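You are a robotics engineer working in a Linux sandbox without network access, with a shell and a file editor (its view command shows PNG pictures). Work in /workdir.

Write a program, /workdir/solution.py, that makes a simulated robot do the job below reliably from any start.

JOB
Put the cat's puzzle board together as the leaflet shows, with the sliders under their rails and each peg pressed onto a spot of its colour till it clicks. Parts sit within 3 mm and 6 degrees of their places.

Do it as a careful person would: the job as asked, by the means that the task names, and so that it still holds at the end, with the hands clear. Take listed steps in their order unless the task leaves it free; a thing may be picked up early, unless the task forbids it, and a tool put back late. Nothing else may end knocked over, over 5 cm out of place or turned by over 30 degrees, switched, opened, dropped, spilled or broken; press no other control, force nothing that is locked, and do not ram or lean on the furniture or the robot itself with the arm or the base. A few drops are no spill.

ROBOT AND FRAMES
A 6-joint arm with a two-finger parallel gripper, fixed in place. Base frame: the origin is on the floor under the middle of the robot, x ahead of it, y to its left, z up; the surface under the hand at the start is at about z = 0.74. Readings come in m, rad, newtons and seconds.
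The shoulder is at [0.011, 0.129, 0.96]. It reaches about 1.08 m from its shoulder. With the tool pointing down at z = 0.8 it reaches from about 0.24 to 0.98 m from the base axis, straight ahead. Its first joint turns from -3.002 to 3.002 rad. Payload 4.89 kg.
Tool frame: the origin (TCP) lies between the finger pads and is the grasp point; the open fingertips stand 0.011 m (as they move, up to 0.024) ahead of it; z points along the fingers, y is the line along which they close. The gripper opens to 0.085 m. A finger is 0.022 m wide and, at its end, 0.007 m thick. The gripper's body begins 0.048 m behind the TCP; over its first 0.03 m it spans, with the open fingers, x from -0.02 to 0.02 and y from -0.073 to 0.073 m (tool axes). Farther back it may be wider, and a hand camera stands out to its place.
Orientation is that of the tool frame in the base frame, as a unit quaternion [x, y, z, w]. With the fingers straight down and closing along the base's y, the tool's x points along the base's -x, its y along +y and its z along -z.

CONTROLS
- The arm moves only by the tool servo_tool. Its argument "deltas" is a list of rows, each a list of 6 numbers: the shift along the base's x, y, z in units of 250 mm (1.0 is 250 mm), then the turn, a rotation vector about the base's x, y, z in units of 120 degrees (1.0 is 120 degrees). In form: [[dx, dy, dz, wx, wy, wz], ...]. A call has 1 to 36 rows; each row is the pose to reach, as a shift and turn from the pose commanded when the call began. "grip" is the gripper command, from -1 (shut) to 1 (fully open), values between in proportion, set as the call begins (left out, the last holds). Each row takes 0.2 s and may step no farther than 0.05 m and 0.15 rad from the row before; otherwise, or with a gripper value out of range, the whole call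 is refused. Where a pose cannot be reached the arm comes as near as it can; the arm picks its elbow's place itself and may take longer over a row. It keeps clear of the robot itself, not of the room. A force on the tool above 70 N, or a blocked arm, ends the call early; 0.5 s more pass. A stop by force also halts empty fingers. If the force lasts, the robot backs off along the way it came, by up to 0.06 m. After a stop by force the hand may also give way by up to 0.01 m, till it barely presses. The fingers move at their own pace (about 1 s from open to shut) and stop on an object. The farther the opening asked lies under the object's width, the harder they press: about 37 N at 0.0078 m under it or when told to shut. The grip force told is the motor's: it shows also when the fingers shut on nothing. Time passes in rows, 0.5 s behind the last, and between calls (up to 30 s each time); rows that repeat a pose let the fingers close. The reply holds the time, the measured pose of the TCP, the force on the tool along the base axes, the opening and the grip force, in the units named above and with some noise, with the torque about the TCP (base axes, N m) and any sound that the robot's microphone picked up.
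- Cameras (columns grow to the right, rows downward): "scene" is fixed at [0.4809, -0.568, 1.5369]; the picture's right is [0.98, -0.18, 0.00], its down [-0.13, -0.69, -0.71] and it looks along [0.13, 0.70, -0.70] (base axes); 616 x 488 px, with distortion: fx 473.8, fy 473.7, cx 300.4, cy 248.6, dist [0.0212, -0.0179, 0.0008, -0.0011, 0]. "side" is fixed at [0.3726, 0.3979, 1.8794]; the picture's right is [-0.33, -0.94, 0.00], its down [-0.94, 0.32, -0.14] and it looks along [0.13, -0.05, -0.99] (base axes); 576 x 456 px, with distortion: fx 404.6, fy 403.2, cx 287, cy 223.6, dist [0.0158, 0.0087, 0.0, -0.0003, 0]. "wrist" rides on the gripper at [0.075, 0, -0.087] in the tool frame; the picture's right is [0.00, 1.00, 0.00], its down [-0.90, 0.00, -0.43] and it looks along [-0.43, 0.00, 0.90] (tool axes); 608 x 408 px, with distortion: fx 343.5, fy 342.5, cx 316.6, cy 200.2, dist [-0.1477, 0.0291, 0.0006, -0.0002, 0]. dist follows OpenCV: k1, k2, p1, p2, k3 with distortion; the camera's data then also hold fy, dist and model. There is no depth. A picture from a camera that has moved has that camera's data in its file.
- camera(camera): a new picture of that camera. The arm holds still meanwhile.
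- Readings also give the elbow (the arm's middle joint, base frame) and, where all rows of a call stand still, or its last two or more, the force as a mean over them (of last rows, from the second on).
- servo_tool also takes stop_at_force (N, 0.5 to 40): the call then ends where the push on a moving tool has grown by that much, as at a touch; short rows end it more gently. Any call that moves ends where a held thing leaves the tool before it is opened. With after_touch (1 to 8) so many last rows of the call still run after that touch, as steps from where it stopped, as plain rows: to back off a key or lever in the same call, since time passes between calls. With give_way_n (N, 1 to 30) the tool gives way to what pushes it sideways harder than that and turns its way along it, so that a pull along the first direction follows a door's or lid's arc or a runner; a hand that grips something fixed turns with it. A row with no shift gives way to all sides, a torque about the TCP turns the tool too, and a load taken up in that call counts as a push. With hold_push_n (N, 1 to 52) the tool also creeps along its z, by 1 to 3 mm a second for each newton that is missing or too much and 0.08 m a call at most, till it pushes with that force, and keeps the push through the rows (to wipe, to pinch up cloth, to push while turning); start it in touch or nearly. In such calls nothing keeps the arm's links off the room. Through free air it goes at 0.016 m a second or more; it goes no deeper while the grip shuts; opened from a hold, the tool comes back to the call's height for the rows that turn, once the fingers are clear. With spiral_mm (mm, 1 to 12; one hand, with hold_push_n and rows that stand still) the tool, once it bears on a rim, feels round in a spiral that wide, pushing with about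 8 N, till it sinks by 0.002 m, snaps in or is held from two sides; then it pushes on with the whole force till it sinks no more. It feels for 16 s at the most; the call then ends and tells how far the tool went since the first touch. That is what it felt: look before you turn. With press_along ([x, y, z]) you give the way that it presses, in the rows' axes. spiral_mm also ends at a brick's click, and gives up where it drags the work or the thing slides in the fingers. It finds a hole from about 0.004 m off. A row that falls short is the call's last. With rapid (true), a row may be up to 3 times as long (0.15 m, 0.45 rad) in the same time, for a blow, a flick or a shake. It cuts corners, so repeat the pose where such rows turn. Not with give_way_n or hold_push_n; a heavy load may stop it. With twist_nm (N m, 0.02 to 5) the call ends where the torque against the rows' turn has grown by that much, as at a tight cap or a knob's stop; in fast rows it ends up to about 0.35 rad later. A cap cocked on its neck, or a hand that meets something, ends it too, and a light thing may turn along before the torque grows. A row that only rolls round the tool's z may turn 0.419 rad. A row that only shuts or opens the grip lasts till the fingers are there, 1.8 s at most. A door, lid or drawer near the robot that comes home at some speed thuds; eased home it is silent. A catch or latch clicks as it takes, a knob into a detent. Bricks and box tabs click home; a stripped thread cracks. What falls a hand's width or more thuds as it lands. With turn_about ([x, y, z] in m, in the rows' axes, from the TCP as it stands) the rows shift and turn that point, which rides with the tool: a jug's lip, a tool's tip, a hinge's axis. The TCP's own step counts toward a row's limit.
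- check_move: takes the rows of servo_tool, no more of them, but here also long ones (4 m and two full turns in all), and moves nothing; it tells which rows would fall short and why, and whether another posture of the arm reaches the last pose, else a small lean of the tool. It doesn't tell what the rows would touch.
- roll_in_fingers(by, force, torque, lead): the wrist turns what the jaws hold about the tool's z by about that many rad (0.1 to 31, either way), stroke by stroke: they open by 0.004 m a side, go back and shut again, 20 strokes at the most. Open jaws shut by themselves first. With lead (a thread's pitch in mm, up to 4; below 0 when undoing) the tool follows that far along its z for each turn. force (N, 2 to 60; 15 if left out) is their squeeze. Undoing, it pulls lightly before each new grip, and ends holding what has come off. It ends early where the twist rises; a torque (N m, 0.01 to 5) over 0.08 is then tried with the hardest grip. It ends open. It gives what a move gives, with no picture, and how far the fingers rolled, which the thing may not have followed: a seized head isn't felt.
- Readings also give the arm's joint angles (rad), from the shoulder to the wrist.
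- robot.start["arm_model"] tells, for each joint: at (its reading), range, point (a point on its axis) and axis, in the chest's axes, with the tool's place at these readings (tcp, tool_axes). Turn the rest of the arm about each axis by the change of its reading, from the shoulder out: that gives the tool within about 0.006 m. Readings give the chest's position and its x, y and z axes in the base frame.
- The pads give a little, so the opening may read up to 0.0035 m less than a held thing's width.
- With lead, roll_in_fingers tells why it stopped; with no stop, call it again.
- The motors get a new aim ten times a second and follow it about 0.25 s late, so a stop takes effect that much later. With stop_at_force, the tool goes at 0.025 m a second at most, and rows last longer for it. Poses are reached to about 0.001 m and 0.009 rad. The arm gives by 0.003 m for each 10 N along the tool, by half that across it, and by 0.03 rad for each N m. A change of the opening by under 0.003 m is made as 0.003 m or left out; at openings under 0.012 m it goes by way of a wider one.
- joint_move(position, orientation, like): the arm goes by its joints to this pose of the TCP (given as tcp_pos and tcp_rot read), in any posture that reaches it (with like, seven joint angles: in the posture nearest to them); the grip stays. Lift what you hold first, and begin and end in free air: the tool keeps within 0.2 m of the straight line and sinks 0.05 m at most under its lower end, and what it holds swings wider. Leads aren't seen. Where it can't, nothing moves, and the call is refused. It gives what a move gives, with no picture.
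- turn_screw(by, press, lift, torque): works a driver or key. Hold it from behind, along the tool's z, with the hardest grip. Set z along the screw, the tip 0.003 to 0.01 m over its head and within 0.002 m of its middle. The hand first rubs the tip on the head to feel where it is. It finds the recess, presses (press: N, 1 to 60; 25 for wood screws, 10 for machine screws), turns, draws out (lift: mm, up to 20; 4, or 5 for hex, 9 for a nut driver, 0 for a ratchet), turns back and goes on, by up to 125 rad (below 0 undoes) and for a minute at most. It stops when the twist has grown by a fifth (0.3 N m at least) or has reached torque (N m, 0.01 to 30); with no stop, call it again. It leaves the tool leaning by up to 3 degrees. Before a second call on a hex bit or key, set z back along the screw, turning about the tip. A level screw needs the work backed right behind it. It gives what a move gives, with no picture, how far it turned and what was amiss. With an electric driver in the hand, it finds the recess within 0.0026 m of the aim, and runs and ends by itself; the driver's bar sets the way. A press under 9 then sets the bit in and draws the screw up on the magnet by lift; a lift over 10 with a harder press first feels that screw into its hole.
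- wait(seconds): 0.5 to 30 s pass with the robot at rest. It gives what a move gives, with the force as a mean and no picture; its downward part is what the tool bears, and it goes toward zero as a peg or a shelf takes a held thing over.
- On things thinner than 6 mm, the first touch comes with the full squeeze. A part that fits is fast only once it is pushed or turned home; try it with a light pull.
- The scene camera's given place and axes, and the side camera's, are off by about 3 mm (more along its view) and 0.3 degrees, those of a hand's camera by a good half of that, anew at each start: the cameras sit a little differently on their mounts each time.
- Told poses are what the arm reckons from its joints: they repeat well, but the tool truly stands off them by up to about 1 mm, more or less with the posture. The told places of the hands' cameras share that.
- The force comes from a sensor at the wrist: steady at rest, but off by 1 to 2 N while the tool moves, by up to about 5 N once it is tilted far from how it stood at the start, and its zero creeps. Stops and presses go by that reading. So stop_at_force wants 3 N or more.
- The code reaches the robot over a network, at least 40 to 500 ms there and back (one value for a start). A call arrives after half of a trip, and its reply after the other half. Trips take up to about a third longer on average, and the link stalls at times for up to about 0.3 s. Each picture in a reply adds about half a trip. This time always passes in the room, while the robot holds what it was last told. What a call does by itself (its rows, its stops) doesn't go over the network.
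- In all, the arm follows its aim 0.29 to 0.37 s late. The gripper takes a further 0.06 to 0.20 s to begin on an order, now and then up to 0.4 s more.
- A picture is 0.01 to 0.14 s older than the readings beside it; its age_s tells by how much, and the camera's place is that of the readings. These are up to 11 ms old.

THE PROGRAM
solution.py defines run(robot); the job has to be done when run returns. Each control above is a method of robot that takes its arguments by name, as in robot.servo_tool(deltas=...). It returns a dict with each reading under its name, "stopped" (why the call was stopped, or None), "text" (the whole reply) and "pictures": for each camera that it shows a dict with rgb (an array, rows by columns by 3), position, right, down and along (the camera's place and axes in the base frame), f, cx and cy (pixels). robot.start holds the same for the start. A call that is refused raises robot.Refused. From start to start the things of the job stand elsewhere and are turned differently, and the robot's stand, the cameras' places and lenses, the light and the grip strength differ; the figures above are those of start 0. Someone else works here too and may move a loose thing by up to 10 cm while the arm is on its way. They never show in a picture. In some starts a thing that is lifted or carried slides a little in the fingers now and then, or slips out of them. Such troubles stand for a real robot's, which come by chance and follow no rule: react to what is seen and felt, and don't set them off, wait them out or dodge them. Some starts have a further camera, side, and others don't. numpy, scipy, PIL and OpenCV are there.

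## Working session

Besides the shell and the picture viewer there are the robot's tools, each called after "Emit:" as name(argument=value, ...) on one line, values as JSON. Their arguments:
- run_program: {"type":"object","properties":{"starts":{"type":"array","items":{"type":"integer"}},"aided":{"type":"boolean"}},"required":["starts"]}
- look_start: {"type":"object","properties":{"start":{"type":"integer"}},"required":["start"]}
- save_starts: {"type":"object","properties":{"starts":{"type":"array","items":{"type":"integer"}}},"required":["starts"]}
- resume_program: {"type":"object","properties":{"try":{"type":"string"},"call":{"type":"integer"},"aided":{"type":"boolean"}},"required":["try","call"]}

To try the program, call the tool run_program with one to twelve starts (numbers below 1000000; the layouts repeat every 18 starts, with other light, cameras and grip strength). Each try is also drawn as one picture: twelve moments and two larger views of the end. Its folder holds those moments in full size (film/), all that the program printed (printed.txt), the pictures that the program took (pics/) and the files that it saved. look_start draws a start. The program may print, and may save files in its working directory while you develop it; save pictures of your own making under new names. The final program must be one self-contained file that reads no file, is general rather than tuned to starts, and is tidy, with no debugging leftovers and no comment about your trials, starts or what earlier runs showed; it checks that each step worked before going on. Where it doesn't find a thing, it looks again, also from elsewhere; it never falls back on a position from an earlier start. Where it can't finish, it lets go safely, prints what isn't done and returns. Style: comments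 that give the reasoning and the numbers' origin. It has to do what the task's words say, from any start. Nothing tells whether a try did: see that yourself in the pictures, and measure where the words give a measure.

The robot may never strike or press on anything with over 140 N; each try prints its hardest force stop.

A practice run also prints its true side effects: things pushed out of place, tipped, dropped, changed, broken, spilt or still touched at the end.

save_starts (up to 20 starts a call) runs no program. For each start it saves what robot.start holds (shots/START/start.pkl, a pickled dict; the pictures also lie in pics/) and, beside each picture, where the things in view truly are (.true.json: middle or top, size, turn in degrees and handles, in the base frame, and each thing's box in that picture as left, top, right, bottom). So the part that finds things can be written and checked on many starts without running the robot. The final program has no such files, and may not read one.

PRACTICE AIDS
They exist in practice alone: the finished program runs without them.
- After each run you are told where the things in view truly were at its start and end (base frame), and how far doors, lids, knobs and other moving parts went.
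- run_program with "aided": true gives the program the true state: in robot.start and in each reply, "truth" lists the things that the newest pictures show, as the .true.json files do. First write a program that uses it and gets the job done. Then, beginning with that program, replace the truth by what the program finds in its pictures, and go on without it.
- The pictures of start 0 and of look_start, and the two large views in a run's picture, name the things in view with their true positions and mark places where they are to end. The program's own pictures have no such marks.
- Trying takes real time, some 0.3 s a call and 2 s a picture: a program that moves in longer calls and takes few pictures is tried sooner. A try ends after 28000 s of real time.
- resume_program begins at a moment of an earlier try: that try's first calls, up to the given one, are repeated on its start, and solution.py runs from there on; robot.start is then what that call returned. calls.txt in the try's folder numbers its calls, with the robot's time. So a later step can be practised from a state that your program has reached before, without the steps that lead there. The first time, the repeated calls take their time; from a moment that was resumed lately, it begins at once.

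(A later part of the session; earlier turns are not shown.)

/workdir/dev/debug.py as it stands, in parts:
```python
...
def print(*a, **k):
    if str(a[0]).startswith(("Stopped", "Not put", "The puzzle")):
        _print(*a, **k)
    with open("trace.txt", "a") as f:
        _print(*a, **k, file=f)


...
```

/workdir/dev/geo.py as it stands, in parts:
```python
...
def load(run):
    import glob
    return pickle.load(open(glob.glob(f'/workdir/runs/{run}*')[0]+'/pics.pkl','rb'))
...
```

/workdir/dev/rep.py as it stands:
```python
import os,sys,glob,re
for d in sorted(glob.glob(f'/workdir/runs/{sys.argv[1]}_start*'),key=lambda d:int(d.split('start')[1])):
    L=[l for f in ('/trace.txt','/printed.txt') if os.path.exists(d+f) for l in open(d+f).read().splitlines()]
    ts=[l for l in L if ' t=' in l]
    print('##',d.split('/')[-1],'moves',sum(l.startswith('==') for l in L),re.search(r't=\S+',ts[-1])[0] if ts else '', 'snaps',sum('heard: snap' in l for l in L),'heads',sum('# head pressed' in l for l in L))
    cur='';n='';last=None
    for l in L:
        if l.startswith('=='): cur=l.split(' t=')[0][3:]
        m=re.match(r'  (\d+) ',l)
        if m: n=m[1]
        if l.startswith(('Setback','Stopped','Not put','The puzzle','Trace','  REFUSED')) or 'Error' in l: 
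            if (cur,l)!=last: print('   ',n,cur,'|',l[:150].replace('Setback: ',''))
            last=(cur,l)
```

```bash
cd /workdir/dev; cat src/g_job.py; cat debug.py build.sh
```

```text
# ---------------------------------------------------------------- the job

DOWN = np.diag([-1.0, 1, -1])  # fingers straight down, camera on the robot's side
OVERHEAD = TABLE + 0.34  # the tool's height for surveys: above the leaflet and anything else on a table
OVER_PARTS = 0.1  # the empty hand travels this high, so it clears even an upright that someone has moved
SLIDE = 24 * MM  # a part may slide down by about a pad's width (22 mm) in the jaws before it falls out
CARRY_GAP = SLIDE + 8 * MM
# Shifts in the board's frame at which a part is tried again. Under a firm push a peg's mouth finds its stud
# from about 1 mm off, and a drum has 1.2 mm of play at each end between its uprights.
PEG_HOPS = [heading(angle * DEG) * radius * MM for radius, first in ((1.3, 0), (2.4, 30)) for angle in range(first, 360, 60)]
DRUM_HOPS = [EX * shift * MM for shift in (1.5, -1.5, 3, -3)]
ROUNDS = 25  # moves and second looks allowed for each place; without setbacks it takes one to three


class Job:
    def __init__(self, robot):
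        self.robot, self.arm, self.world, self.camera = robot, Arm(robot), World(), Camera()
        self.hold = None  # the held part's pose in the tool frame
        self.empty = 0  # at a smaller opening than this the jaws have lost it
        self.doubt = None  # where something has gone wrong and needs a second look
        self.looks = 0  # second looks so far
        self.trying = None  # the tool's pose for the grip or the release that is under way

    # ------------------------------------------------------------ looking

    def cloud(self):
        """Points on all that moves with the tool; empty jaws open fully on the way, to clear the camera's view."""
        held = self.world.held
        if held:
            return np.vstack([hand_cloud(self.arm.opening), apply(self.hold, held.kind.skin[::3])])
        return hand_cloud(self.arm.opening, OPEN)

    def picture_from(self, goal, relief):
        """Travels to a pose, or to as near above it as there is room for, and takes a picture."""
        arm, held, cloud = self.arm, self.world.held, self.cloud()
        # A part is carried low, since it may slip out.
        options = {"gap": CARRY_GAP} if held else {"opening": OPEN, "floor": OVER_PARTS}
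        arm.travel(arm.lifted(arm.reachable(goal), relief, cloud, 15 * MM), relief, cloud, pause=1, **options)
        return self.picture()

    def picture(self):
        arm = self.arm
        view = View(self.robot.camera(camera="wrist")["pictures"]["wrist"], self.camera, arm.opening)
        arm.pose = pose(arm.pose[:3, 3], view.tool[:3, :3])
        arm.aim = turned(arm.aim, 0.3 * turn_between(arm.aim, arm.pose), arm.aim[:3, 3])
        if self.world.held:
            self.world.held.pose = view.tool @ self.hold
            view.fingers |= view.paint(self.world.held.pieces, grow=3)
        return view

    def overview(self, middle):
        """Six pictures from overhead that cover the table round a point."""
        self.arm.rise(max(OVERHEAD - self.arm.pose[2, 3], 0))
        side, nothing = np.sign(self.arm.pose[1, 3] - middle[1]) or 1, Relief(World())
        return [self.picture_from(pose((middle[0] + dx, middle[1] + side * dy, OVERHEAD), DOWN), nothing)
                for dx, dy in ((-0.17, 0.33), (-0.17, 0), (-0.17, -0.33), (0.03, -0.33), (0.03, 0), (0.03, 0.33))]

    def look_round(self, point, distance=0.32, rolls=(-85, 0, 85)):
        """Pictures of a point from several sides: the camera swings round as the tool rolls."""
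        relief = Relief(self.world)
        goals = [pose(point - axes @ (LENS + distance * LENS_AXES[:, 2]), axes)
                 for axes in (turn(EZ * roll * DEG) @ DOWN for roll in rolls)]
        last_joint = self.arm.linkage.solve(np.array([self.arm.aim, goals[0], goals[-1]]))[0][:, 5]
        order = 1 if abs(last_joint[1] - last_joint[0]) < abs(last_joint[2] - last_joint[0]) else -1
        return [self.picture_from(goal, relief) for goal in goals[::order]]

    def survey(self):
        """Finds the board, the table and the parts, and calibrates the hand camera on the board."""
        fixed = [View(picture, Camera()) for name, picture in self.robot.start["pictures"].items() if name != "wrist"]
        guess = find_board(fixed)
        middles = [np.array([0.75, y]) for y in (0, 0.4, -0.4)]  # three sweeps cover all that the arm reaches
        for middle in middles if guess is None else [guess[:3, 3]] + middles:
            self.camera.mount = np.eye(4)
            world = self.world = World()
            views = self.overview(middle)
            world.board = find_board(views)
            if world.board is None:
                continue
            world.map_table(views)
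            close = self.look_round(world.board[:3, 3])
            rough = fit_board(world.board, close, [], reaches=(12, 8, 5))[0]
            world.board = calibrate(self.camera, rough, views + close)
            note("survey", "", world.board, fit_board(world.board, close, [])[1], *self.camera.mount[:3, 3] / MM)
            if fit_board(world.board, close, [])[1] > 0.7:
                world.search(views + close)
                return
        raise Trouble("the board is nowhere to be seen")

    def look_again(self):
        """After a setback: looks at the board, frees the hand, looks round where it happened and, for what
        is still missing, further afield. Each time the camera stands a little differently."""
        arm, world = self.arm, self.world
        self.looks += 1
        swing = np.sin(2.4 * self.looks)  # steps by the golden angle never repeat
        rolls = np.array([-85, 0, 85]) + 25 * swing
        if world.held and arm.opening < self.empty:
            world.parts.remove(world.held)
            world.held = None
        if world.held:
            self.draw_off_board()
        arm.rise(np.clip(TABLE + 0.2 - arm.pose[2, 3], 0, 0.1))
        try:
            world.review_board(self.look_round(world.board[:3, 3], rolls=rolls))
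        except Trouble:
            world.review_board(self.overview(world.board[:3, 3]))
        if world.held:
            self.put_aside()
        views = self.look_round(np.r_[self.doubt[:2], TABLE], rolls=rolls)
        if world.on_board(self.doubt):
            world.review_board(views)
        world.update(views)
        if world.missing():
            world.update(self.overview(world.board[:3, 3] + (0.05 * swing, 0.15 * swing, 0)))
        self.doubt = None

    # ------------------------------------------------------------ taking and setting down

    def pick(self, part, move):
        arm, world = self.arm, self.world
        part.pose = move.start
        tool = part.pose @ move.grip
        world.update([self.picture_from(shifted(tool, -BACK * tool[:3, 2]), Relief(world))])
        if part not in world.parts or np.linalg.norm(part.pose[:3, 3] - move.start[:3, 3]) > 8 * MM:
            raise Trouble(f"the {part.kind.name} is no longer where it was")
        note("pick", part.kind.name, part.pose @ move.grip, tool)
        tool, opening = part.pose @ move.grip, min(move.width + PLAY, OPEN)
        if Relief(world, without=[part]).headroom(apply(tool, hand_cloud(opening)), Relief.TIGHT) < -MM:
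            raise Trouble(f"something is in the way of the {part.kind.name}")
        arm.set_jaws(opening)
        relief, cloud = Relief(world), hand_cloud(opening)
        arm.travel(arm.lifted(shifted(tool, EZ * 5 * MM), relief, cloud, 6 * MM), relief, cloud, gap=6 * MM)
        if arm.feel(tool, force=7) and arm.pose[2, 3] > tool[2, 3] + 2.5 * MM:
            raise Trouble(f"the fingers met something on the way to the {part.kind.name}")
        # The cup's thin wall gets about half of the full squeeze.
        asked = move.width - 4 * MM if part.kind is CUP else 0
        self.empty = max(asked + MM, 0.6 * move.width - 3 * MM)
        arm.set_jaws(asked)
        if not self.empty < arm.opening < move.width + 3 * MM:
            arm.set_jaws(opening)
            raise Trouble(f"the jaws didn't get the {part.kind.name}")
        world.held, self.hold = part, inverse(arm.pose) @ part.pose
        self.hold[1, 3] = inverse(move.grip)[1, 3]  # the jaws draw the part into their middle

    def draw_off_board(self):
        """Over the board, lifts the held part the first bit by feel: were it fast, the board would come with it."""
        arm, world, part = self.arm, self.world, self.world.held
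        part.pose = arm.pose @ self.hold
        if not world.on_board(part.middle):
            return
        arm.ease()
        start = arm.aim
        if arm.feel(arm.reachable(shifted(start, EZ * 20 * MM)), force=4):
            arm.move(start)
            self.let_go(next((place for place in world.open_places() if part.kind in PEGS and place.kind is part.kind and
                              np.linalg.norm((world.board @ place.pose - part.pose)[:3, 3]) < 8 * MM), None))
            raise Trouble(f"the {part.kind.name} is fast to the board")

    def carry(self, T):
        """Brings the held part over pose T and looks at what is below; returns that view."""
        arm, world, part = self.arm, self.world, self.world.held
        view = self.picture_from(shifted(T @ inverse(self.hold), EZ * HOVER), Relief(world))
        if arm.opening < self.empty:
            raise Trouble(f"the {part.kind.name} has slipped out")
        if world.on_board(T[:3, 3]):
            world.track_board([view])
        world.update([view])
        return view

    def let_go(self, place=None):
        """Opens the jaws and rises; the part stays where they held it, or in a place."""
        arm, world, part = self.arm, self.world, self.world.held
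        part.pose, part.place = world.board @ place.pose if place else arm.pose @ self.hold, place
        world.held = None
        arm.set_jaws(min(arm.opening + PLAY + 2 * MM, OPEN))
        arm.rise(25 * MM)

    def set_down(self, T):
        arm, part = self.arm, self.world.held
        self.carry(T)
        if Relief(self.world).headroom(apply(T, part.kind.skin), Relief.TIGHT) < -2 * MM:
            raise Trouble("the free spot has been taken")
        # However the part may have shifted in the jaws, it or the fingers touch the table before they open.
        tool = T @ inverse(self.hold)
        room = apply(tool, hand_cloud(arm.opening))[:, 2].min() - TABLE
        arm.feel(shifted(tool, -EZ * (room + 4 * MM)), force=5)
        note("down", "", arm.pose, tool)
        self.let_go()
        part.pose = T
        if part.kind.squat and T[2, 2] > 0.7:
            part.pose = part.kind.lying(turn(swing_to(T[:3, 2], EZ)) @ T[:3, :3], np.r_[part.middle[:2], TABLE])

    def put_aside(self):
        """Sets the held part down, so that it can be looked at and taken afresh."""
        part = self.world.held
        planner = Planner(self.arm.linkage, self.world, part, (inverse(self.hold)[None], np.array([self.arm.opening]), 0))
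        move = planner.move_to_table(0, [part.pose], part.middle)
        if move is None:
            raise Trouble(f"there is no room to set the {part.kind.name} down")
        self.set_down(move.end)

    # ------------------------------------------------------------ putting in

    def tool_for(self, seat, offset):
        """The tool's pose that has the held part this far from its seat, both given in the board's frame."""
        return self.world.board @ shifted(seat, offset) @ inverse(self.hold)

    def slide_in(self, place, seat):
        arm, world, part = self.arm, self.world, self.world.held
        if not world.in_track(part):
            self.carry(world.board @ shifted(seat, place.way))
            if not arm.feel(self.tool_for(seat, place.way - EZ * 5 * MM), force=4):
                raise Trouble("the slider doesn't come down on the board")
        # It bears on the board now, which tells how it really sits in the jaws.
        offset = apply(inverse(world.board), (arm.pose @ self.hold)[:3, 3]) - seat[:3, 3]
        note("touch", offset / MM)
        self.hold = inverse(arm.pose) @ shifted(arm.pose @ self.hold, -EZ * offset[2])
        # It goes in half way up the 1.5 mm of play that it has under the rails.
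        float_ = EZ * 0.7 * MM
        arm.follow([self.tool_for(seat, offset * EX + float_)])
        goal = self.tool_for(seat, float_)
        arm.feel(goal, force=6)
        note("slid", "", arm.pose, goal)
        self.let_go(place if np.linalg.norm(arm.pose[:3, 3] - goal[:3, 3]) < 2.5 * MM else None)

    def line_up(self, place, seat):
        """Brings the held part over its place; returns its seat, as the last look has it.

        Pegs and drums have to be true to a millimetre. Seen in one picture with what they go on, the
        errors of the camera and the arm cancel.
        """
        world, part = self.world, self.world.held
        view = self.carry(world.board @ shifted(seat, place.way))
        self.arm.clicked = False
        if part.kind in DRUMS:
            upright = min((other for other in world.parts if other.kind is UPRIGHT and other.place),
                          key=lambda other: np.linalg.norm(other.middle - view.eye[:3, 3]))
            T, agreement = fit_part(UPRIGHT, upright.pose, [view], world.solids(without=upright), FLAT / 7 * (1, 1, 0, 0, 0, 0))
            note("upright", "", T, upright.pose, agreement)
            if agreement > 0.5:
                seat = shifted(seat, (T - upright.pose)[:3, 3] @ world.board[:3, :3])
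        if part.kind in PEGS + DRUMS:
            T, agreement = fit_held(part.kind, part.pose, view)
            shift = apply(T, part.kind.middle) - part.middle
            note("held", "", T, part.pose, agreement, *shift @ view.tool[:3, :3] / MM)
            if agreement < 0.55 or np.linalg.norm(shift) > 3 * MM:
                raise Trouble(f"the {part.kind.name} has shifted in the jaws")
            self.hold = shifted(self.hold, shift @ view.tool[:3, :3])
        self.arm.move(self.tool_for(seat, place.way + EZ * HOVER))
        return seat

    def height(self, seat):
        """How far the held part is above its seat."""
        return self.arm.pose[2, 3] - self.tool_for(seat, 0 * EZ)[2, 3]

    def lower(self, seat, shift=0 * EZ, force=5):
        """Lowers the held part over its seat till it bears on something."""
        if not self.arm.feel(self.tool_for(seat, shift - EZ * (8 * MM + force * GIVE)), force=force):
            raise Trouble(f"the {self.world.held.kind.name} meets nothing at its place")
        note("touch", "", self.arm.pose, self.tool_for(seat, 0 * EZ))

    def hop_in(self, seat, hops, height, force):
        """Lowers the held part, here and then at each of the hops, till it gets below a height over its seat.
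        Dragging it round in a spiral would swing it in the jaws."""
        arm, hops = self.arm, list(hops)
        self.lower(seat, force=force)
        while self.height(seat) > height and not arm.clicked:
            if not hops:
                raise Trouble(f"the {self.world.held.kind.name} doesn't find its way in")
            hop, up = hops.pop(0), EZ * 5 * MM
            arm.follow([shifted(arm.aim, up), self.tool_for(seat, hop + EZ * self.height(seat) + up)])
            self.lower(seat, hop, force)

    def hang_in(self, place, seat):
        """A drum goes down between two uprights till its axle lies in their notches."""
        self.hop_in(self.line_up(place, seat), DRUM_HOPS, 3 * MM, force=5)
        self.let_go(place)

    def sink_in(self, place, seat):
        """The pin, an upright, a cup or a cover goes into its hole."""
        arm, seat = self.arm, self.line_up(place, seat)
        self.lower(seat)
        first, depth = self.height(seat), place.way[2]
        if first > 2.5 * MM:
            # It stands on the rim, or it has slid down in the jaws and is in already.
            arm.push(10, spiral_mm=3)
            last = self.height(seat)
            note("pushed", round(last / MM, 1))
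            if arm.opening < self.empty:
                raise Trouble(f"the {place.kind.name} has slipped out")
            sunk = last < max(depth - 8 * MM, 3 * MM) or first - last > 0.6 * depth
            if not (sunk or (last < SLIDE and arm.is_caught())):
                raise Trouble(f"the {place.kind.name} doesn't find its way in")
        self.let_go(place)

    def snap_on(self, place, seat):
        """A peg stands 9.5 mm high on top of its stud, and 6 mm high once its mouth is over it."""
        arm, peg, seat = self.arm, self.world.held, self.line_up(place, seat)
        self.hop_in(seat, PEG_HOPS, 8 * MM, force=18)
        if self.height(seat) < 1.5 * MM and not arm.clicked:
            raise Trouble(f"the {peg.kind.name} has missed its stud")
        # Aiming 12 mm too deep makes some 30 N; beyond that the peg only slides in the jaws.
        arm.feel(shifted(arm.aim, -EZ * (self.height(seat) + 12 * MM)), force=40)
        note("pressed", arm.clicked, arm.pose, self.tool_for(seat, 0 * EZ))
        if arm.clicked:
            self.let_go(place)
        else:
            self.let_go()
            peg.pose = self.world.board @ place.pose
            self.press(peg, place)

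    def press(self, peg, place):
        """Presses on a peg's head with the shut fingers, which can't slide down it as the open ones do."""
        arm = self.arm
        axes = arm.aim[:3, :3]
        tool = pose(apply(peg.pose, EZ * peg.kind.height) - axes[:, 2] * tip_lead(0), axes)
        arm.move(shifted(tool, EZ * 25 * MM))
        arm.set_jaws(0)
        arm.feel(shifted(tool, -EZ * 5 * MM), force=6)
        note("head", "", arm.pose, tool)
        if arm.pose[2, 3] > tool[2, 3] - 2 * MM:  # any lower, and there is no peg under them
            arm.push(52)  # the most that the robot holds; a push fit may take 45 N
        note("head pressed", arm.clicked, arm.pose, tool)
        peg.place = place if arm.clicked else None
        arm.rise(25 * MM)

    # ------------------------------------------------------------ the steps in their order

    def choose(self, place):
        """The part to take next and its move. If others box it in, one of those has to go first."""
        world, linkage = self.world, self.arm.linkage
        loose = [part for part in world.parts if not part.place]
        wanted = sorted((part for part in loose if part.kind is place.kind),
                        key=lambda part: np.linalg.norm(part.middle - self.arm.pose[:3, 3]) - world.on_board(part.middle))
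        for part in wanted:
            move = Planner(linkage, world, part).first_move(place)
            if move:
                return part, move
        for part in wanted:
            ends = np.array([part.middle, (world.board @ place.pose)[:3, 3]])
            gaps = {other: np.linalg.norm(other.middle - ends, axis=1).min()
                    for other in loose if other is not part and not world.in_track(other)}
            others = sorted((other for other in gaps if gaps[other] < 0.15), key=gaps.get)
            # The nearest few whose absence opens a route; the last of them is certainly in the way.
            count = next((n for n in range(1, len(others) + 1)
                          if Planner(linkage, world, part, without=others[:n]).first_move(place)), 0)
            for other in others[:count][::-1]:
                move = Planner(linkage, world, other).clearing_move()
                if move:
                    return other, move
        raise Trouble(f"no {place.kind.name} can be " + ("got at" if wanted else "found"))

    def advance(self, place):
        """Makes one move towards filling a place."""
        world = self.world
        part, move = self.choose(place)
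        note("move", part.kind.name, move)
        kind, seat = part.kind, inverse(world.board) @ move.end
        put_in = (self.slide_in if kind in SLIDERS else self.snap_on if kind in PEGS else
                  self.hang_in if kind in DRUMS else self.sink_in)
        self.trying = move.start @ move.grip
        self.pick(part, move)
        if not world.in_track(part):
            self.draw_off_board()
        self.trying = move.end @ move.grip
        if not move.last:
            self.set_down(move.end)
            return
        put_in(place, seat)
        views = self.look_round(part.middle, 0.19, (-50, 50))
        world.track_board(views)
        if part.place:
            world.check_seat(part, views)
        if not part.place:
            raise Trouble(f"the {part.kind.name} doesn't sit in its place")

    def work(self):
        self.survey()
        world, rounds = self.world, Counter()
        if world.missing():
            self.doubt = world.board[:3, 3]
        while True:
            place = next(iter(world.open_places()), None)
            rounds[place] += 1
            self.trying = None
            if rounds[place] > ROUNDS:
                raise Trouble("too many setbacks")
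            try:
                if self.doubt is not None:
                    self.look_again()
                elif place:
                    self.advance(place)
                else:
                    world.review_board(self.look_round(world.board[:3, 3], 0.3))
                    if not world.open_places():
                        return
                    self.doubt = world.board[:3, 3]
            except Trouble as why:
                print("Setback:", why)
                self.doubt = self.arm.pose[:3, 3]
                world.failed += [] if self.trying is None else [self.trying]

    def leave(self):
        """Ends with the jaws empty and the hand well above everything."""
        arm = self.arm
        if self.world.held:
            try:
                self.put_aside()
            except Trouble:
                arm.feel(shifted(arm.aim, EZ * (TABLE - arm.aim[2, 3])), force=5)
                arm.set_jaws(min(arm.opening + PLAY, OPEN))
        arm.rise(max(OVERHEAD - arm.pose[2, 3], 0))


def run(robot):
    job = Job(robot)
    for stage in job.work, job.leave:
        try:
            stage()
        except Trouble as why:
            print("Stopped:", why)
    left = [place.kind.name for place in job.world.open_places()]
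    print("Not put in: " + ", ".join(left) if left else "The puzzle is put together.")


# ======== development only ========
import pickle as _pk
np.set_printoptions(precision=1, suppress=True, linewidth=200)
_LOG = []
_print = print


def print(*a, **k):
    if str(a[0]).startswith(("Stopped", "Not put", "The puzzle")):
        _print(*a, **k)
    with open("trace.txt", "a") as f:
        _print(*a, **k, file=f)


_STATE = {"t": 0, "n": 0, "job": None, "truth": {}}
_tilt = lambda T, s=-1: round(float(np.degrees(np.arccos(np.clip(s * T[2, 2], -1, 1)))))


def note(tag, what="", A=None, B=None, *more):
    r = lambda ms: [round(float(m), 2) for m in ms]
    if isinstance(A, Move):
        print(f"\n== {what} t={_STATE['t']} call {_STATE['n']} cost {A.cost:.1f} w {A.width*1000:.0f} tilt {_tilt(A.start@A.grip)}>{_tilt(A.end@A.grip)} last {A.last} at {np.round(A.start[:3,3]*1000)}")
    elif A is not None and np.ndim(B) == 2:
        print(f"  # {tag} {what} d={(A[:3,3]-B[:3,3])*1000} r={np.degrees(turn_between(B,A))}", *r(more))
    elif A is not None:
        print(f"  # {tag} {what} at {A[:3,3]*1000} tilt {_tilt(A,1)}", *r((B,) + more))
    else:
        print("  #", tag, what)


def _same(kind, t):
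    return all(x in t["name"] for x in kind.name.split()) and not (kind is CUP and "cover" in t["name"])


class _Spy:
    def __init__(s, r):
        s.r, s.start, s.Refused = r, r.start, r.Refused

    def __getattr__(s, name):
        f = getattr(s.r, name)

        def call(**k):
            try:
                r = f(**k)
            except s.r.Refused as e:
                print("  REFUSED", e)
                raise
            _STATE["n"] += 1
            j = _STATE["job"]
            if name == "camera":
                w = j.world
                _LOG.append(dict(n=_STATE["n"], cam=k["camera"], opening=j.arm.opening, truth=r.get("truth"), board=w.board, mount=j.camera.mount,
                                 leaflet=w.leaflet, parts=[(KINDS.index(p.kind), p.pose, PLACES.index(p.place) if p.place else None) for p in w.parts],
                                 held=(KINDS.index(w.held.kind), j.hold) if w.held else None, held_i=w.parts.index(w.held) if w.held else None))
                _pk.dump(_LOG, open("log.pkl", "wb"))
                _pk.dump((np.packbits(w.table), np.packbits(w.tall)), open("maps.pkl", "wb"))
                print(f"  {_STATE['n']} picture")
                if w.held and r.get("truth"):
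                    T = j.arm.pose @ j.hold
                    c = apply(T, w.held.kind.middle)
                    ts = [t for t in r["truth"] if _same(w.held.kind, t)]
                    if ts:
                        t = min(ts, key=lambda t: np.linalg.norm(c - t["centre"]))
                        print(f"  # TRUE held {w.held.kind.name} d={(t['centre']-c)*1000} in tool {(t['centre']-c)@j.arm.pose[:3,:3]*1000} tilt {t['tilt']} for {_tilt(T,1)}")
            else:
                _STATE["t"] = r["time"]
                known = ("time", "tcp_", "ft_force", "wrist_torque", "opening", "finger_force", "joint", "elbow", "chest", "truth")
                extra = " | ".join(l for l in r["text"].splitlines() if not l.startswith(known))[:330]
                if "heard" in extra and "keys" not in _STATE:
                    _STATE["keys"] = 1
                    print("  KEYS", list(r), r.get("heard"))
                o = {a: (round(b, 2) if isinstance(b, float) else b) for a, b in k.items() if a not in ("deltas", "press_along")}
                print(f"  {_STATE['n']} t={r['time']} rows {len(k.get('deltas', []))} {o or ''} p={np.array(r['tcp_pos'])*1000} F={r['ft_force']} o={r['opening']*1000:.1f}/{r['finger_force']} {extra}")
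            return r
        return call


_init = Job.__init__


def _spy_init(self, robot):
    _STATE["job"] = self
    _init(self, _Spy(robot))


Job.__init__ = _spy_init
#!/bin/sh
cd /workdir/dev
if [ "$1" = final ]; then cat src/*.py | grep -v '^ *note(' > ../solution.py; else cat src/*.py debug.py > ../solution.py; fi
python -c "import ast;ast.parse(open('/workdir/solution.py').read())" && wc -l ../solution.py
```

```bash
cd /workdir/dev; cat lib.py; cat t12.py; ls ../shots | head -30; python - <<'E'
import json,glob
f=sorted(glob.glob('/workdir/shots/*/**/*.true.json',recursive=True))
print(len(f)); print(f[:3])
d=json.load(open(f[0]))
print(type(d))
for t in (d if isinstance(d,list) else d.get('things',d)): print(t)
E
```

```text
import glob,pickle,time,sys
_src=''.join(open(f).read() for f in sorted(glob.glob('/workdir/dev/src/*.py')))+'\nVERBOSE=[0]\n'+open('/workdir/dev/debug.py').read().split('def _same')[0].replace('r = lambda ms','if not VERBOSE[0]: return\n    r = lambda ms')
open('/workdir/dev/_all.py','w').write(_src.replace('def print(','def _unused('))
sys.path.insert(0,'/workdir/dev')
from _all import *
np.set_printoptions(precision=3,suppress=True,linewidth=200)
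PAL=np.array([(0,0,0),(90,130,110),(230,210,170),(120,60,40),(255,255,255),(130,130,140),(25,25,25),(200,90,60),(255,0,0),(255,255,0),(0,60,255),(0,255,255),(255,140,0),(0,220,0),(170,0,255)],np.uint8)
def loadp(run): return pickle.load(open(f'/workdir/runs/{run}/pics.pkl','rb'))
def mkviews(P):
    cams={k:Camera() for k in('scene','side','wrist')}
    return cams,[View(c,cams[c['cam']],c['opening'] if c['cam']=='wrist' else None) for c in P]
def grid(ims,n,name='/workdir/dev/v/p.png',s=1):
    h=max(i.shape[0] for i in ims);w=max(i.shape[1] for i in ims)
    ims=[np.pad(i.astype(np.uint8),((0,h-i.shape[0]),(0,w-i.shape[1]),(0,0))) for i in ims]
    while len(ims)%n: ims.append(ims[0]*0)
    im=np.vstack([np.hstack(ims[k:k+n]) for k in range(0,len(ims),n)])
    cv2.imwrite(name,cv2.resize(im,None,fx=s,fy=s,interpolation=cv2.INTER_AREA if s<1 else cv2.INTER_CUBIC)[:,:,::-1])
def draw(im,v,pieces,col=(255,0,255)):
    m=v.paint(pieces).astype(np.uint8);im[(cv2.dilate(m,np.ones((3,3),np.uint8))-m)>0]=col
import json,os
from PIL import Image
class Run:
    def __init__(s,name):
        s.dir=f'/workdir/runs/{name}';s.log={e['n']:e for e in pickle.load(open(s.dir+'/log.pkl','rb'))};s.cam=Camera()
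        fs=sorted((f for f in glob.glob(s.dir+'/pics/*.json') if not f.split('/')[-1].startswith('000_') and 'true' not in f),key=lambda f:int(f.split('/')[-1].split('_')[0]))
        assert len(fs)==len(s.log),(len(fs),len(s.log))
        s.files=dict(zip(sorted(s.log),[f[:-5] for f in fs]))
        for n in sorted(s.log)[:3]: s.view(n)
    def pic(s,n):
        f=s.files[n];c=json.load(open(f+'.json'));c['rgb']=np.array(Image.open(f+'.png').convert('RGB'));return c
    def view(s,n):
        e=s.log[n];s.cam.mount=e['mount'];c=s.pic(n);v=View(c,s.cam,e['opening']);v.raw=c['rgb'];return v
    def world(s,n):
        e=s.log[n];w=World();w.board,w.leaflet=e['board'],e['leaflet']
        for i,T,pl in e['parts']:
            p=Part(KINDS[i],T);p.place=None if pl is None else PLACES[pl];w.parts.append(p)
        if os.path.exists(s.dir+'/maps.pkl'): w.table,w.tall=[np.unpackbits(m)[:w.table.size].reshape(w.table.shape)>0 for m in pickle.load(open(s.dir+'/maps.pkl','rb'))]
        if e.get('held_i') is not None: w.held=w.parts[e['held_i']]
        return w
def show_edges(v,kind,T,reach=5,s=2,box=None,solids=()):
    im=cv2.resize(v.raw,None,fx=s,fy=s,interpolation=cv2.INTER_CUBIC)
    pts,nr,out=part_edges(v,kind,solids,T,reach);px=v.project(pts)
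    for p,n,o in zip(px,nr,out):
        cv2.circle(im,tuple(np.int32((p+.5)*s)),1,(255,0,255) if np.isfinite(o) else (255,0,0),-1)
        if np.isfinite(o) and abs(o)>1.3: cv2.circle(im,tuple(np.int32((p+n*o+.5)*s)),1,(255,255,255),-1)
    return im if box is None else im[box[1]*s:box[3]*s,box[0]*s:box[2]*s]
from lib import *
R=Run('015_start27');VERBOSE[0]=1
ns=[n for n in sorted(R.log) if 415<n<437];print(ns)
w=R.world(ns[-1]);print(w.leaflet[:3,3],np.degrees(np.arctan2(w.leaflet[1,0],w.leaflet[0,0])))
vs=[R.view(n) for n in ns]
ims=[]
for v in vs:
    im=v.raw.copy();draw(im,v,[apply(w.leaflet,LEAFLET[0])]);ims.append(im)
grid(ims[:9],3,s=0.7)
w.search(vs[:3]);print('--');w.search(vs[3:])
0
1
10
11
12
13
14
15
16
17
2
3
4
5
6
7
8
9
54
['/workdir/shots/0/pics/000_scene.true.json', '/workdir/shots/0/pics/000_side.true.json', '/workdir/shots/0/pics/000_wrist.true.json']
<class 'dict'>
{'name': 'puzzle board', 'centre': [0.756, 0.275, 0.758], 'size': [0.32, 0.2, 0.035], 'yaw': 95.0, 'tilt': 0, 'foot_top_z': [0.74, 0.775], 'box': [291, 179, 412, 283]}
{'name': 'red slider', 'centre': [0.635, -0.235, 0.753], 'size': [0.05, 0.04, 0.026], 'yaw': 100.0, 'tilt': 0, 'foot_top_z': [0.74, 0.766], 'box': [338, 418, 369, 452]}
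{'name': 'yellow slider', 'centre': [0.592, -0.073, 0.753], 'size': [0.05, 0.04, 0.026], 'yaw': -174.0, 'tilt': 0, 'foot_top_z': [0.74, 0.766], 'box': [295, 346, 324, 370]}
{'name': 'blue slider', 'centre': [0.534, 0.01, 0.753], 'size': [0.05, 0.04, 0.026], 'yaw': 111.0, 'tilt': 0, 'foot_top_z': [0.74, 0.766], 'box': [261, 316, 288, 341]}
{'name': 'stop pin', 'centre': [0.561, 0.211, 0.761], 'size': [0.018, 0.018, 0.042], 'yaw': -42.0, 'tilt': 0, 'foot_top_z': [0.74, 0.782], 'box': [268, 243, 277, 261]}
{'name': 'notched upright', 'centre': [0.777, 0.518, 0.782], 'size': [0.014, 0.044, 0.085], 'yaw': 13.0, 'tilt': 0, 'foot_top_z': [0.74, 0.825], 'box': [327, 144, 339, 177]}
{'name': 'notched upright', 'centre': [0.833, 0.574, 0.782], 'size': [0.014, 0.044, 0.085], 'yaw': -147.0, 'tilt': 0, 'foot_top_z': [0.74, 0.825], 'box': [339, 132, 355, 164]}
{'name': 'notched upright', 'centre': [0.681, 0.526, 0.782], 'size': [0.014, 0.044, 0.085], 'yaw': -60.0, 'tilt': 0, 'foot_top_z': [0.74, 0.825], 'box': [291, 147, 306, 179]}
{'name': 'green treat drum', 'centre': [0.6, 0.543, 0.759], 'size': [0.079, 0.044, 0.038], 'yaw': -66.0, 'tilt': 0, 'foot_top_z': [0.74, 0.778], 'box': [257, 158, 282, 182]}
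{'name': 'purple treat drum', 'centre': [0.668, 0.645, 0.759], 'size': [0.079, 0.044, 0.038], 'yaw': -11.0, 'tilt': 0, 'foot_top_z': [0.74, 0.778], 'box': [274, 139, 300, 155]}
{'name': 'treat cup', 'centre': [0.589, 0.363, 0.758], 'size': [0.046, 0.045, 0.036], 'yaw': -66.0, 'tilt': 0, 'foot_top_z': [0.74, 0.776], 'box': [266, 199, 284, 220]}
{'name': 'cup cover', 'centre': [0.681, -0.024, 0.755], 'size': [0.05, 0.05, 0.03], 'yaw': -8.0, 'tilt': 0, 'foot_top_z': [0.74, 0.77], 'box': [335, 318, 360, 340]}
{'name': 'treat cup', 'centre': [0.511, 0.659, 0.758], 'size': [0.046, 0.045, 0.036], 'yaw': -171.0, 'tilt': 0, 'foot_top_z': [0.74, 0.776], 'box': [226, 141, 242, 159]}
{'name': 'cup cover', 'centre': [0.556, 0.115, 0.755], 'size': [0.05, 0.05, 0.03], 'yaw': -109.0, 'tilt': 0, 'foot_top_z': [0.74, 0.77], 'box': [266, 278, 288, 296]}
{'name': 'tall orange peg', 'centre': [0.824, 0.049, 0.75], 'size': [0.022, 0.022, 0.058], 'yaw': -28.0, 'tilt': 94, 'foot_top_z': [0.737, 0.763], 'box': [389, 283, 417, 298]}
{'name': 'short teal peg', 'centre': [0.777, -0.183, 0.75], 'size': [0.022, 0.022, 0.034], 'yaw': -145.0, 'tilt': 100, 'foot_top_z': [0.736, 0.764], 'box': [414, 381, 432, 401]}
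```

```bash
cd /workdir/dev; python rep.py 015 | head -80; ls ../runs
```

```text
## 015_start22 moves 30 t=1140.8 snaps 6 heads 0
    423 upright | the upright doesn't find its way in
    428 upright | the upright is fast to the board
    448 upright | the jaws didn't get the upright
    463 upright | the upright is no longer where it was
    629 cover | The puzzle is put together.
## 015_start23 moves 33 t=1183.6 snaps 6 heads 2
    41 red slider | the red slider doesn't sit in its place
    116 blue slider | the blue slider doesn't sit in its place
    455 upright | stopped in row 7: the held thing left the tool; the commanded pose is now the measured one
    705 cover | The puzzle is put together.
## 015_start24 moves 33 t=1301.2 snaps 6 heads 0
    356 orange peg | stopped in row 13: the held thing left the tool; the commanded pose is now the measured one
    393 orange peg | stopped in row 18: the held thing left the tool; the commanded pose is now the measured one
    665 cover | The puzzle is put together.
## 015_start26 moves 29 t=991.8 snaps 6 heads 0
    595 cover | The puzzle is put together.
## 015_start27 moves 20 t=1278.2 snaps 5 heads 0
    81 yellow slider | the yellow slider doesn't sit in its place
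    295 orange peg | stopped in row 2: the held thing left the tool; the commanded pose is now the measured one
    408 orange peg | the jaws didn't get the orange peg
    435 orange peg | no orange peg can be found
    726 orange peg | Stopped: too many setbacks
    727 orange peg | Not put in: orange peg, upright, upright, upright, purple drum, green drum, cup, cup, cover, cover
    727 orange peg | Stopped: too many setbacks
    727 orange peg | Not put in: orange peg, upright, upright, upright, purple drum, green drum, cup, cup, cover, cover
## 015_start28 moves 14 t=947.3 snaps 2 heads 0
    116 stop pin | the stop pin has slipped out
    248 teal peg | stopped in row 9: the held thing left the tool; the commanded pose is now the measured one
    286 teal peg | stopped in row 6: the held thing left the tool; the commanded pose is now the measured one
    312 teal peg | no teal peg can be found
    550 teal peg | Stopped: too many setbacks
    551 teal peg | Not put in: teal peg, orange peg, orange peg, orange peg, upright, upright, upright, purple drum, green drum, cup, cup, cover, cover
    551 teal peg | Stopped: too many setbacks
    551 teal peg | Not put in: teal peg, orange peg, orange peg, orange peg, upright, upright, upright, purple drum, green drum, cup, cup, cover, cover
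## 015_start32 moves 36 t=1420.7 snaps 6 heads 0
    27 red slider | the jaws didn't get the red slider
    278 teal peg | stopped in row 6: the held thing left the tool; the commanded pose is now the measured one
    461 orange peg | stopped in row 2: the held thing left the tool; the commanded pose is now the measured one
    717 cover | The puzzle is put together.
## 015_start34 moves 29 t=1031.9 snaps 6 heads 0
    42 red slider | the red slider doesn't sit in its place
    81 yellow slider | the jaws didn't get the yellow slider
    612 cover | The puzzle is put together.
## 015_start35 moves 28 t=976.6 snaps 6 heads 0
    42 red slider | the red slider doesn't sit in its place
    589 cover | The puzzle is put together.
## 015_start36 moves 30 t=1152.6 snaps 6 heads 0
    607 cover | The puzzle is put together.
## 015_start38 moves 29 t=1214.2 snaps 6 heads 0
    28 red slider | the jaws didn't get the red slider
    597 cover | The puzzle is put together.
## 015_start43 moves 31 t=1080.5 snaps 6 heads 0
    27 red slider | the jaws didn't get the red slider
    623 cover | The puzzle is put together.
002_start0
003_start0
004_start0
005_start0
006_start10
006_start12
006_start13
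006_start14
006_start16
006_start17
006_start2
006_start4
006_start5
006_start6
006_start7
006_start9
007_start17
008_start0
008_start1
008_start11
008_start14
008_start15
008_start3
008_start4
008_start7
008_start8
008_start9
009_start0
009_start10
009_start11
009_start12
009_start13
009_start14
009_start16
009_start2
009_start4
009_start5
009_start6
009_start8
010_start1
010_start10
010_start11
010_start12
010_start13
010_start15
010_start17
010_start18
010_start2
010_start3
010_start7
010_start9
011_start10
012_start17
013_start9
014_start18
015_start22
015_start23
015_start24
015_start26
015_start27
015_start28
015_start32
015_start34
015_start35
015_start36
015_start38
015_start43
```

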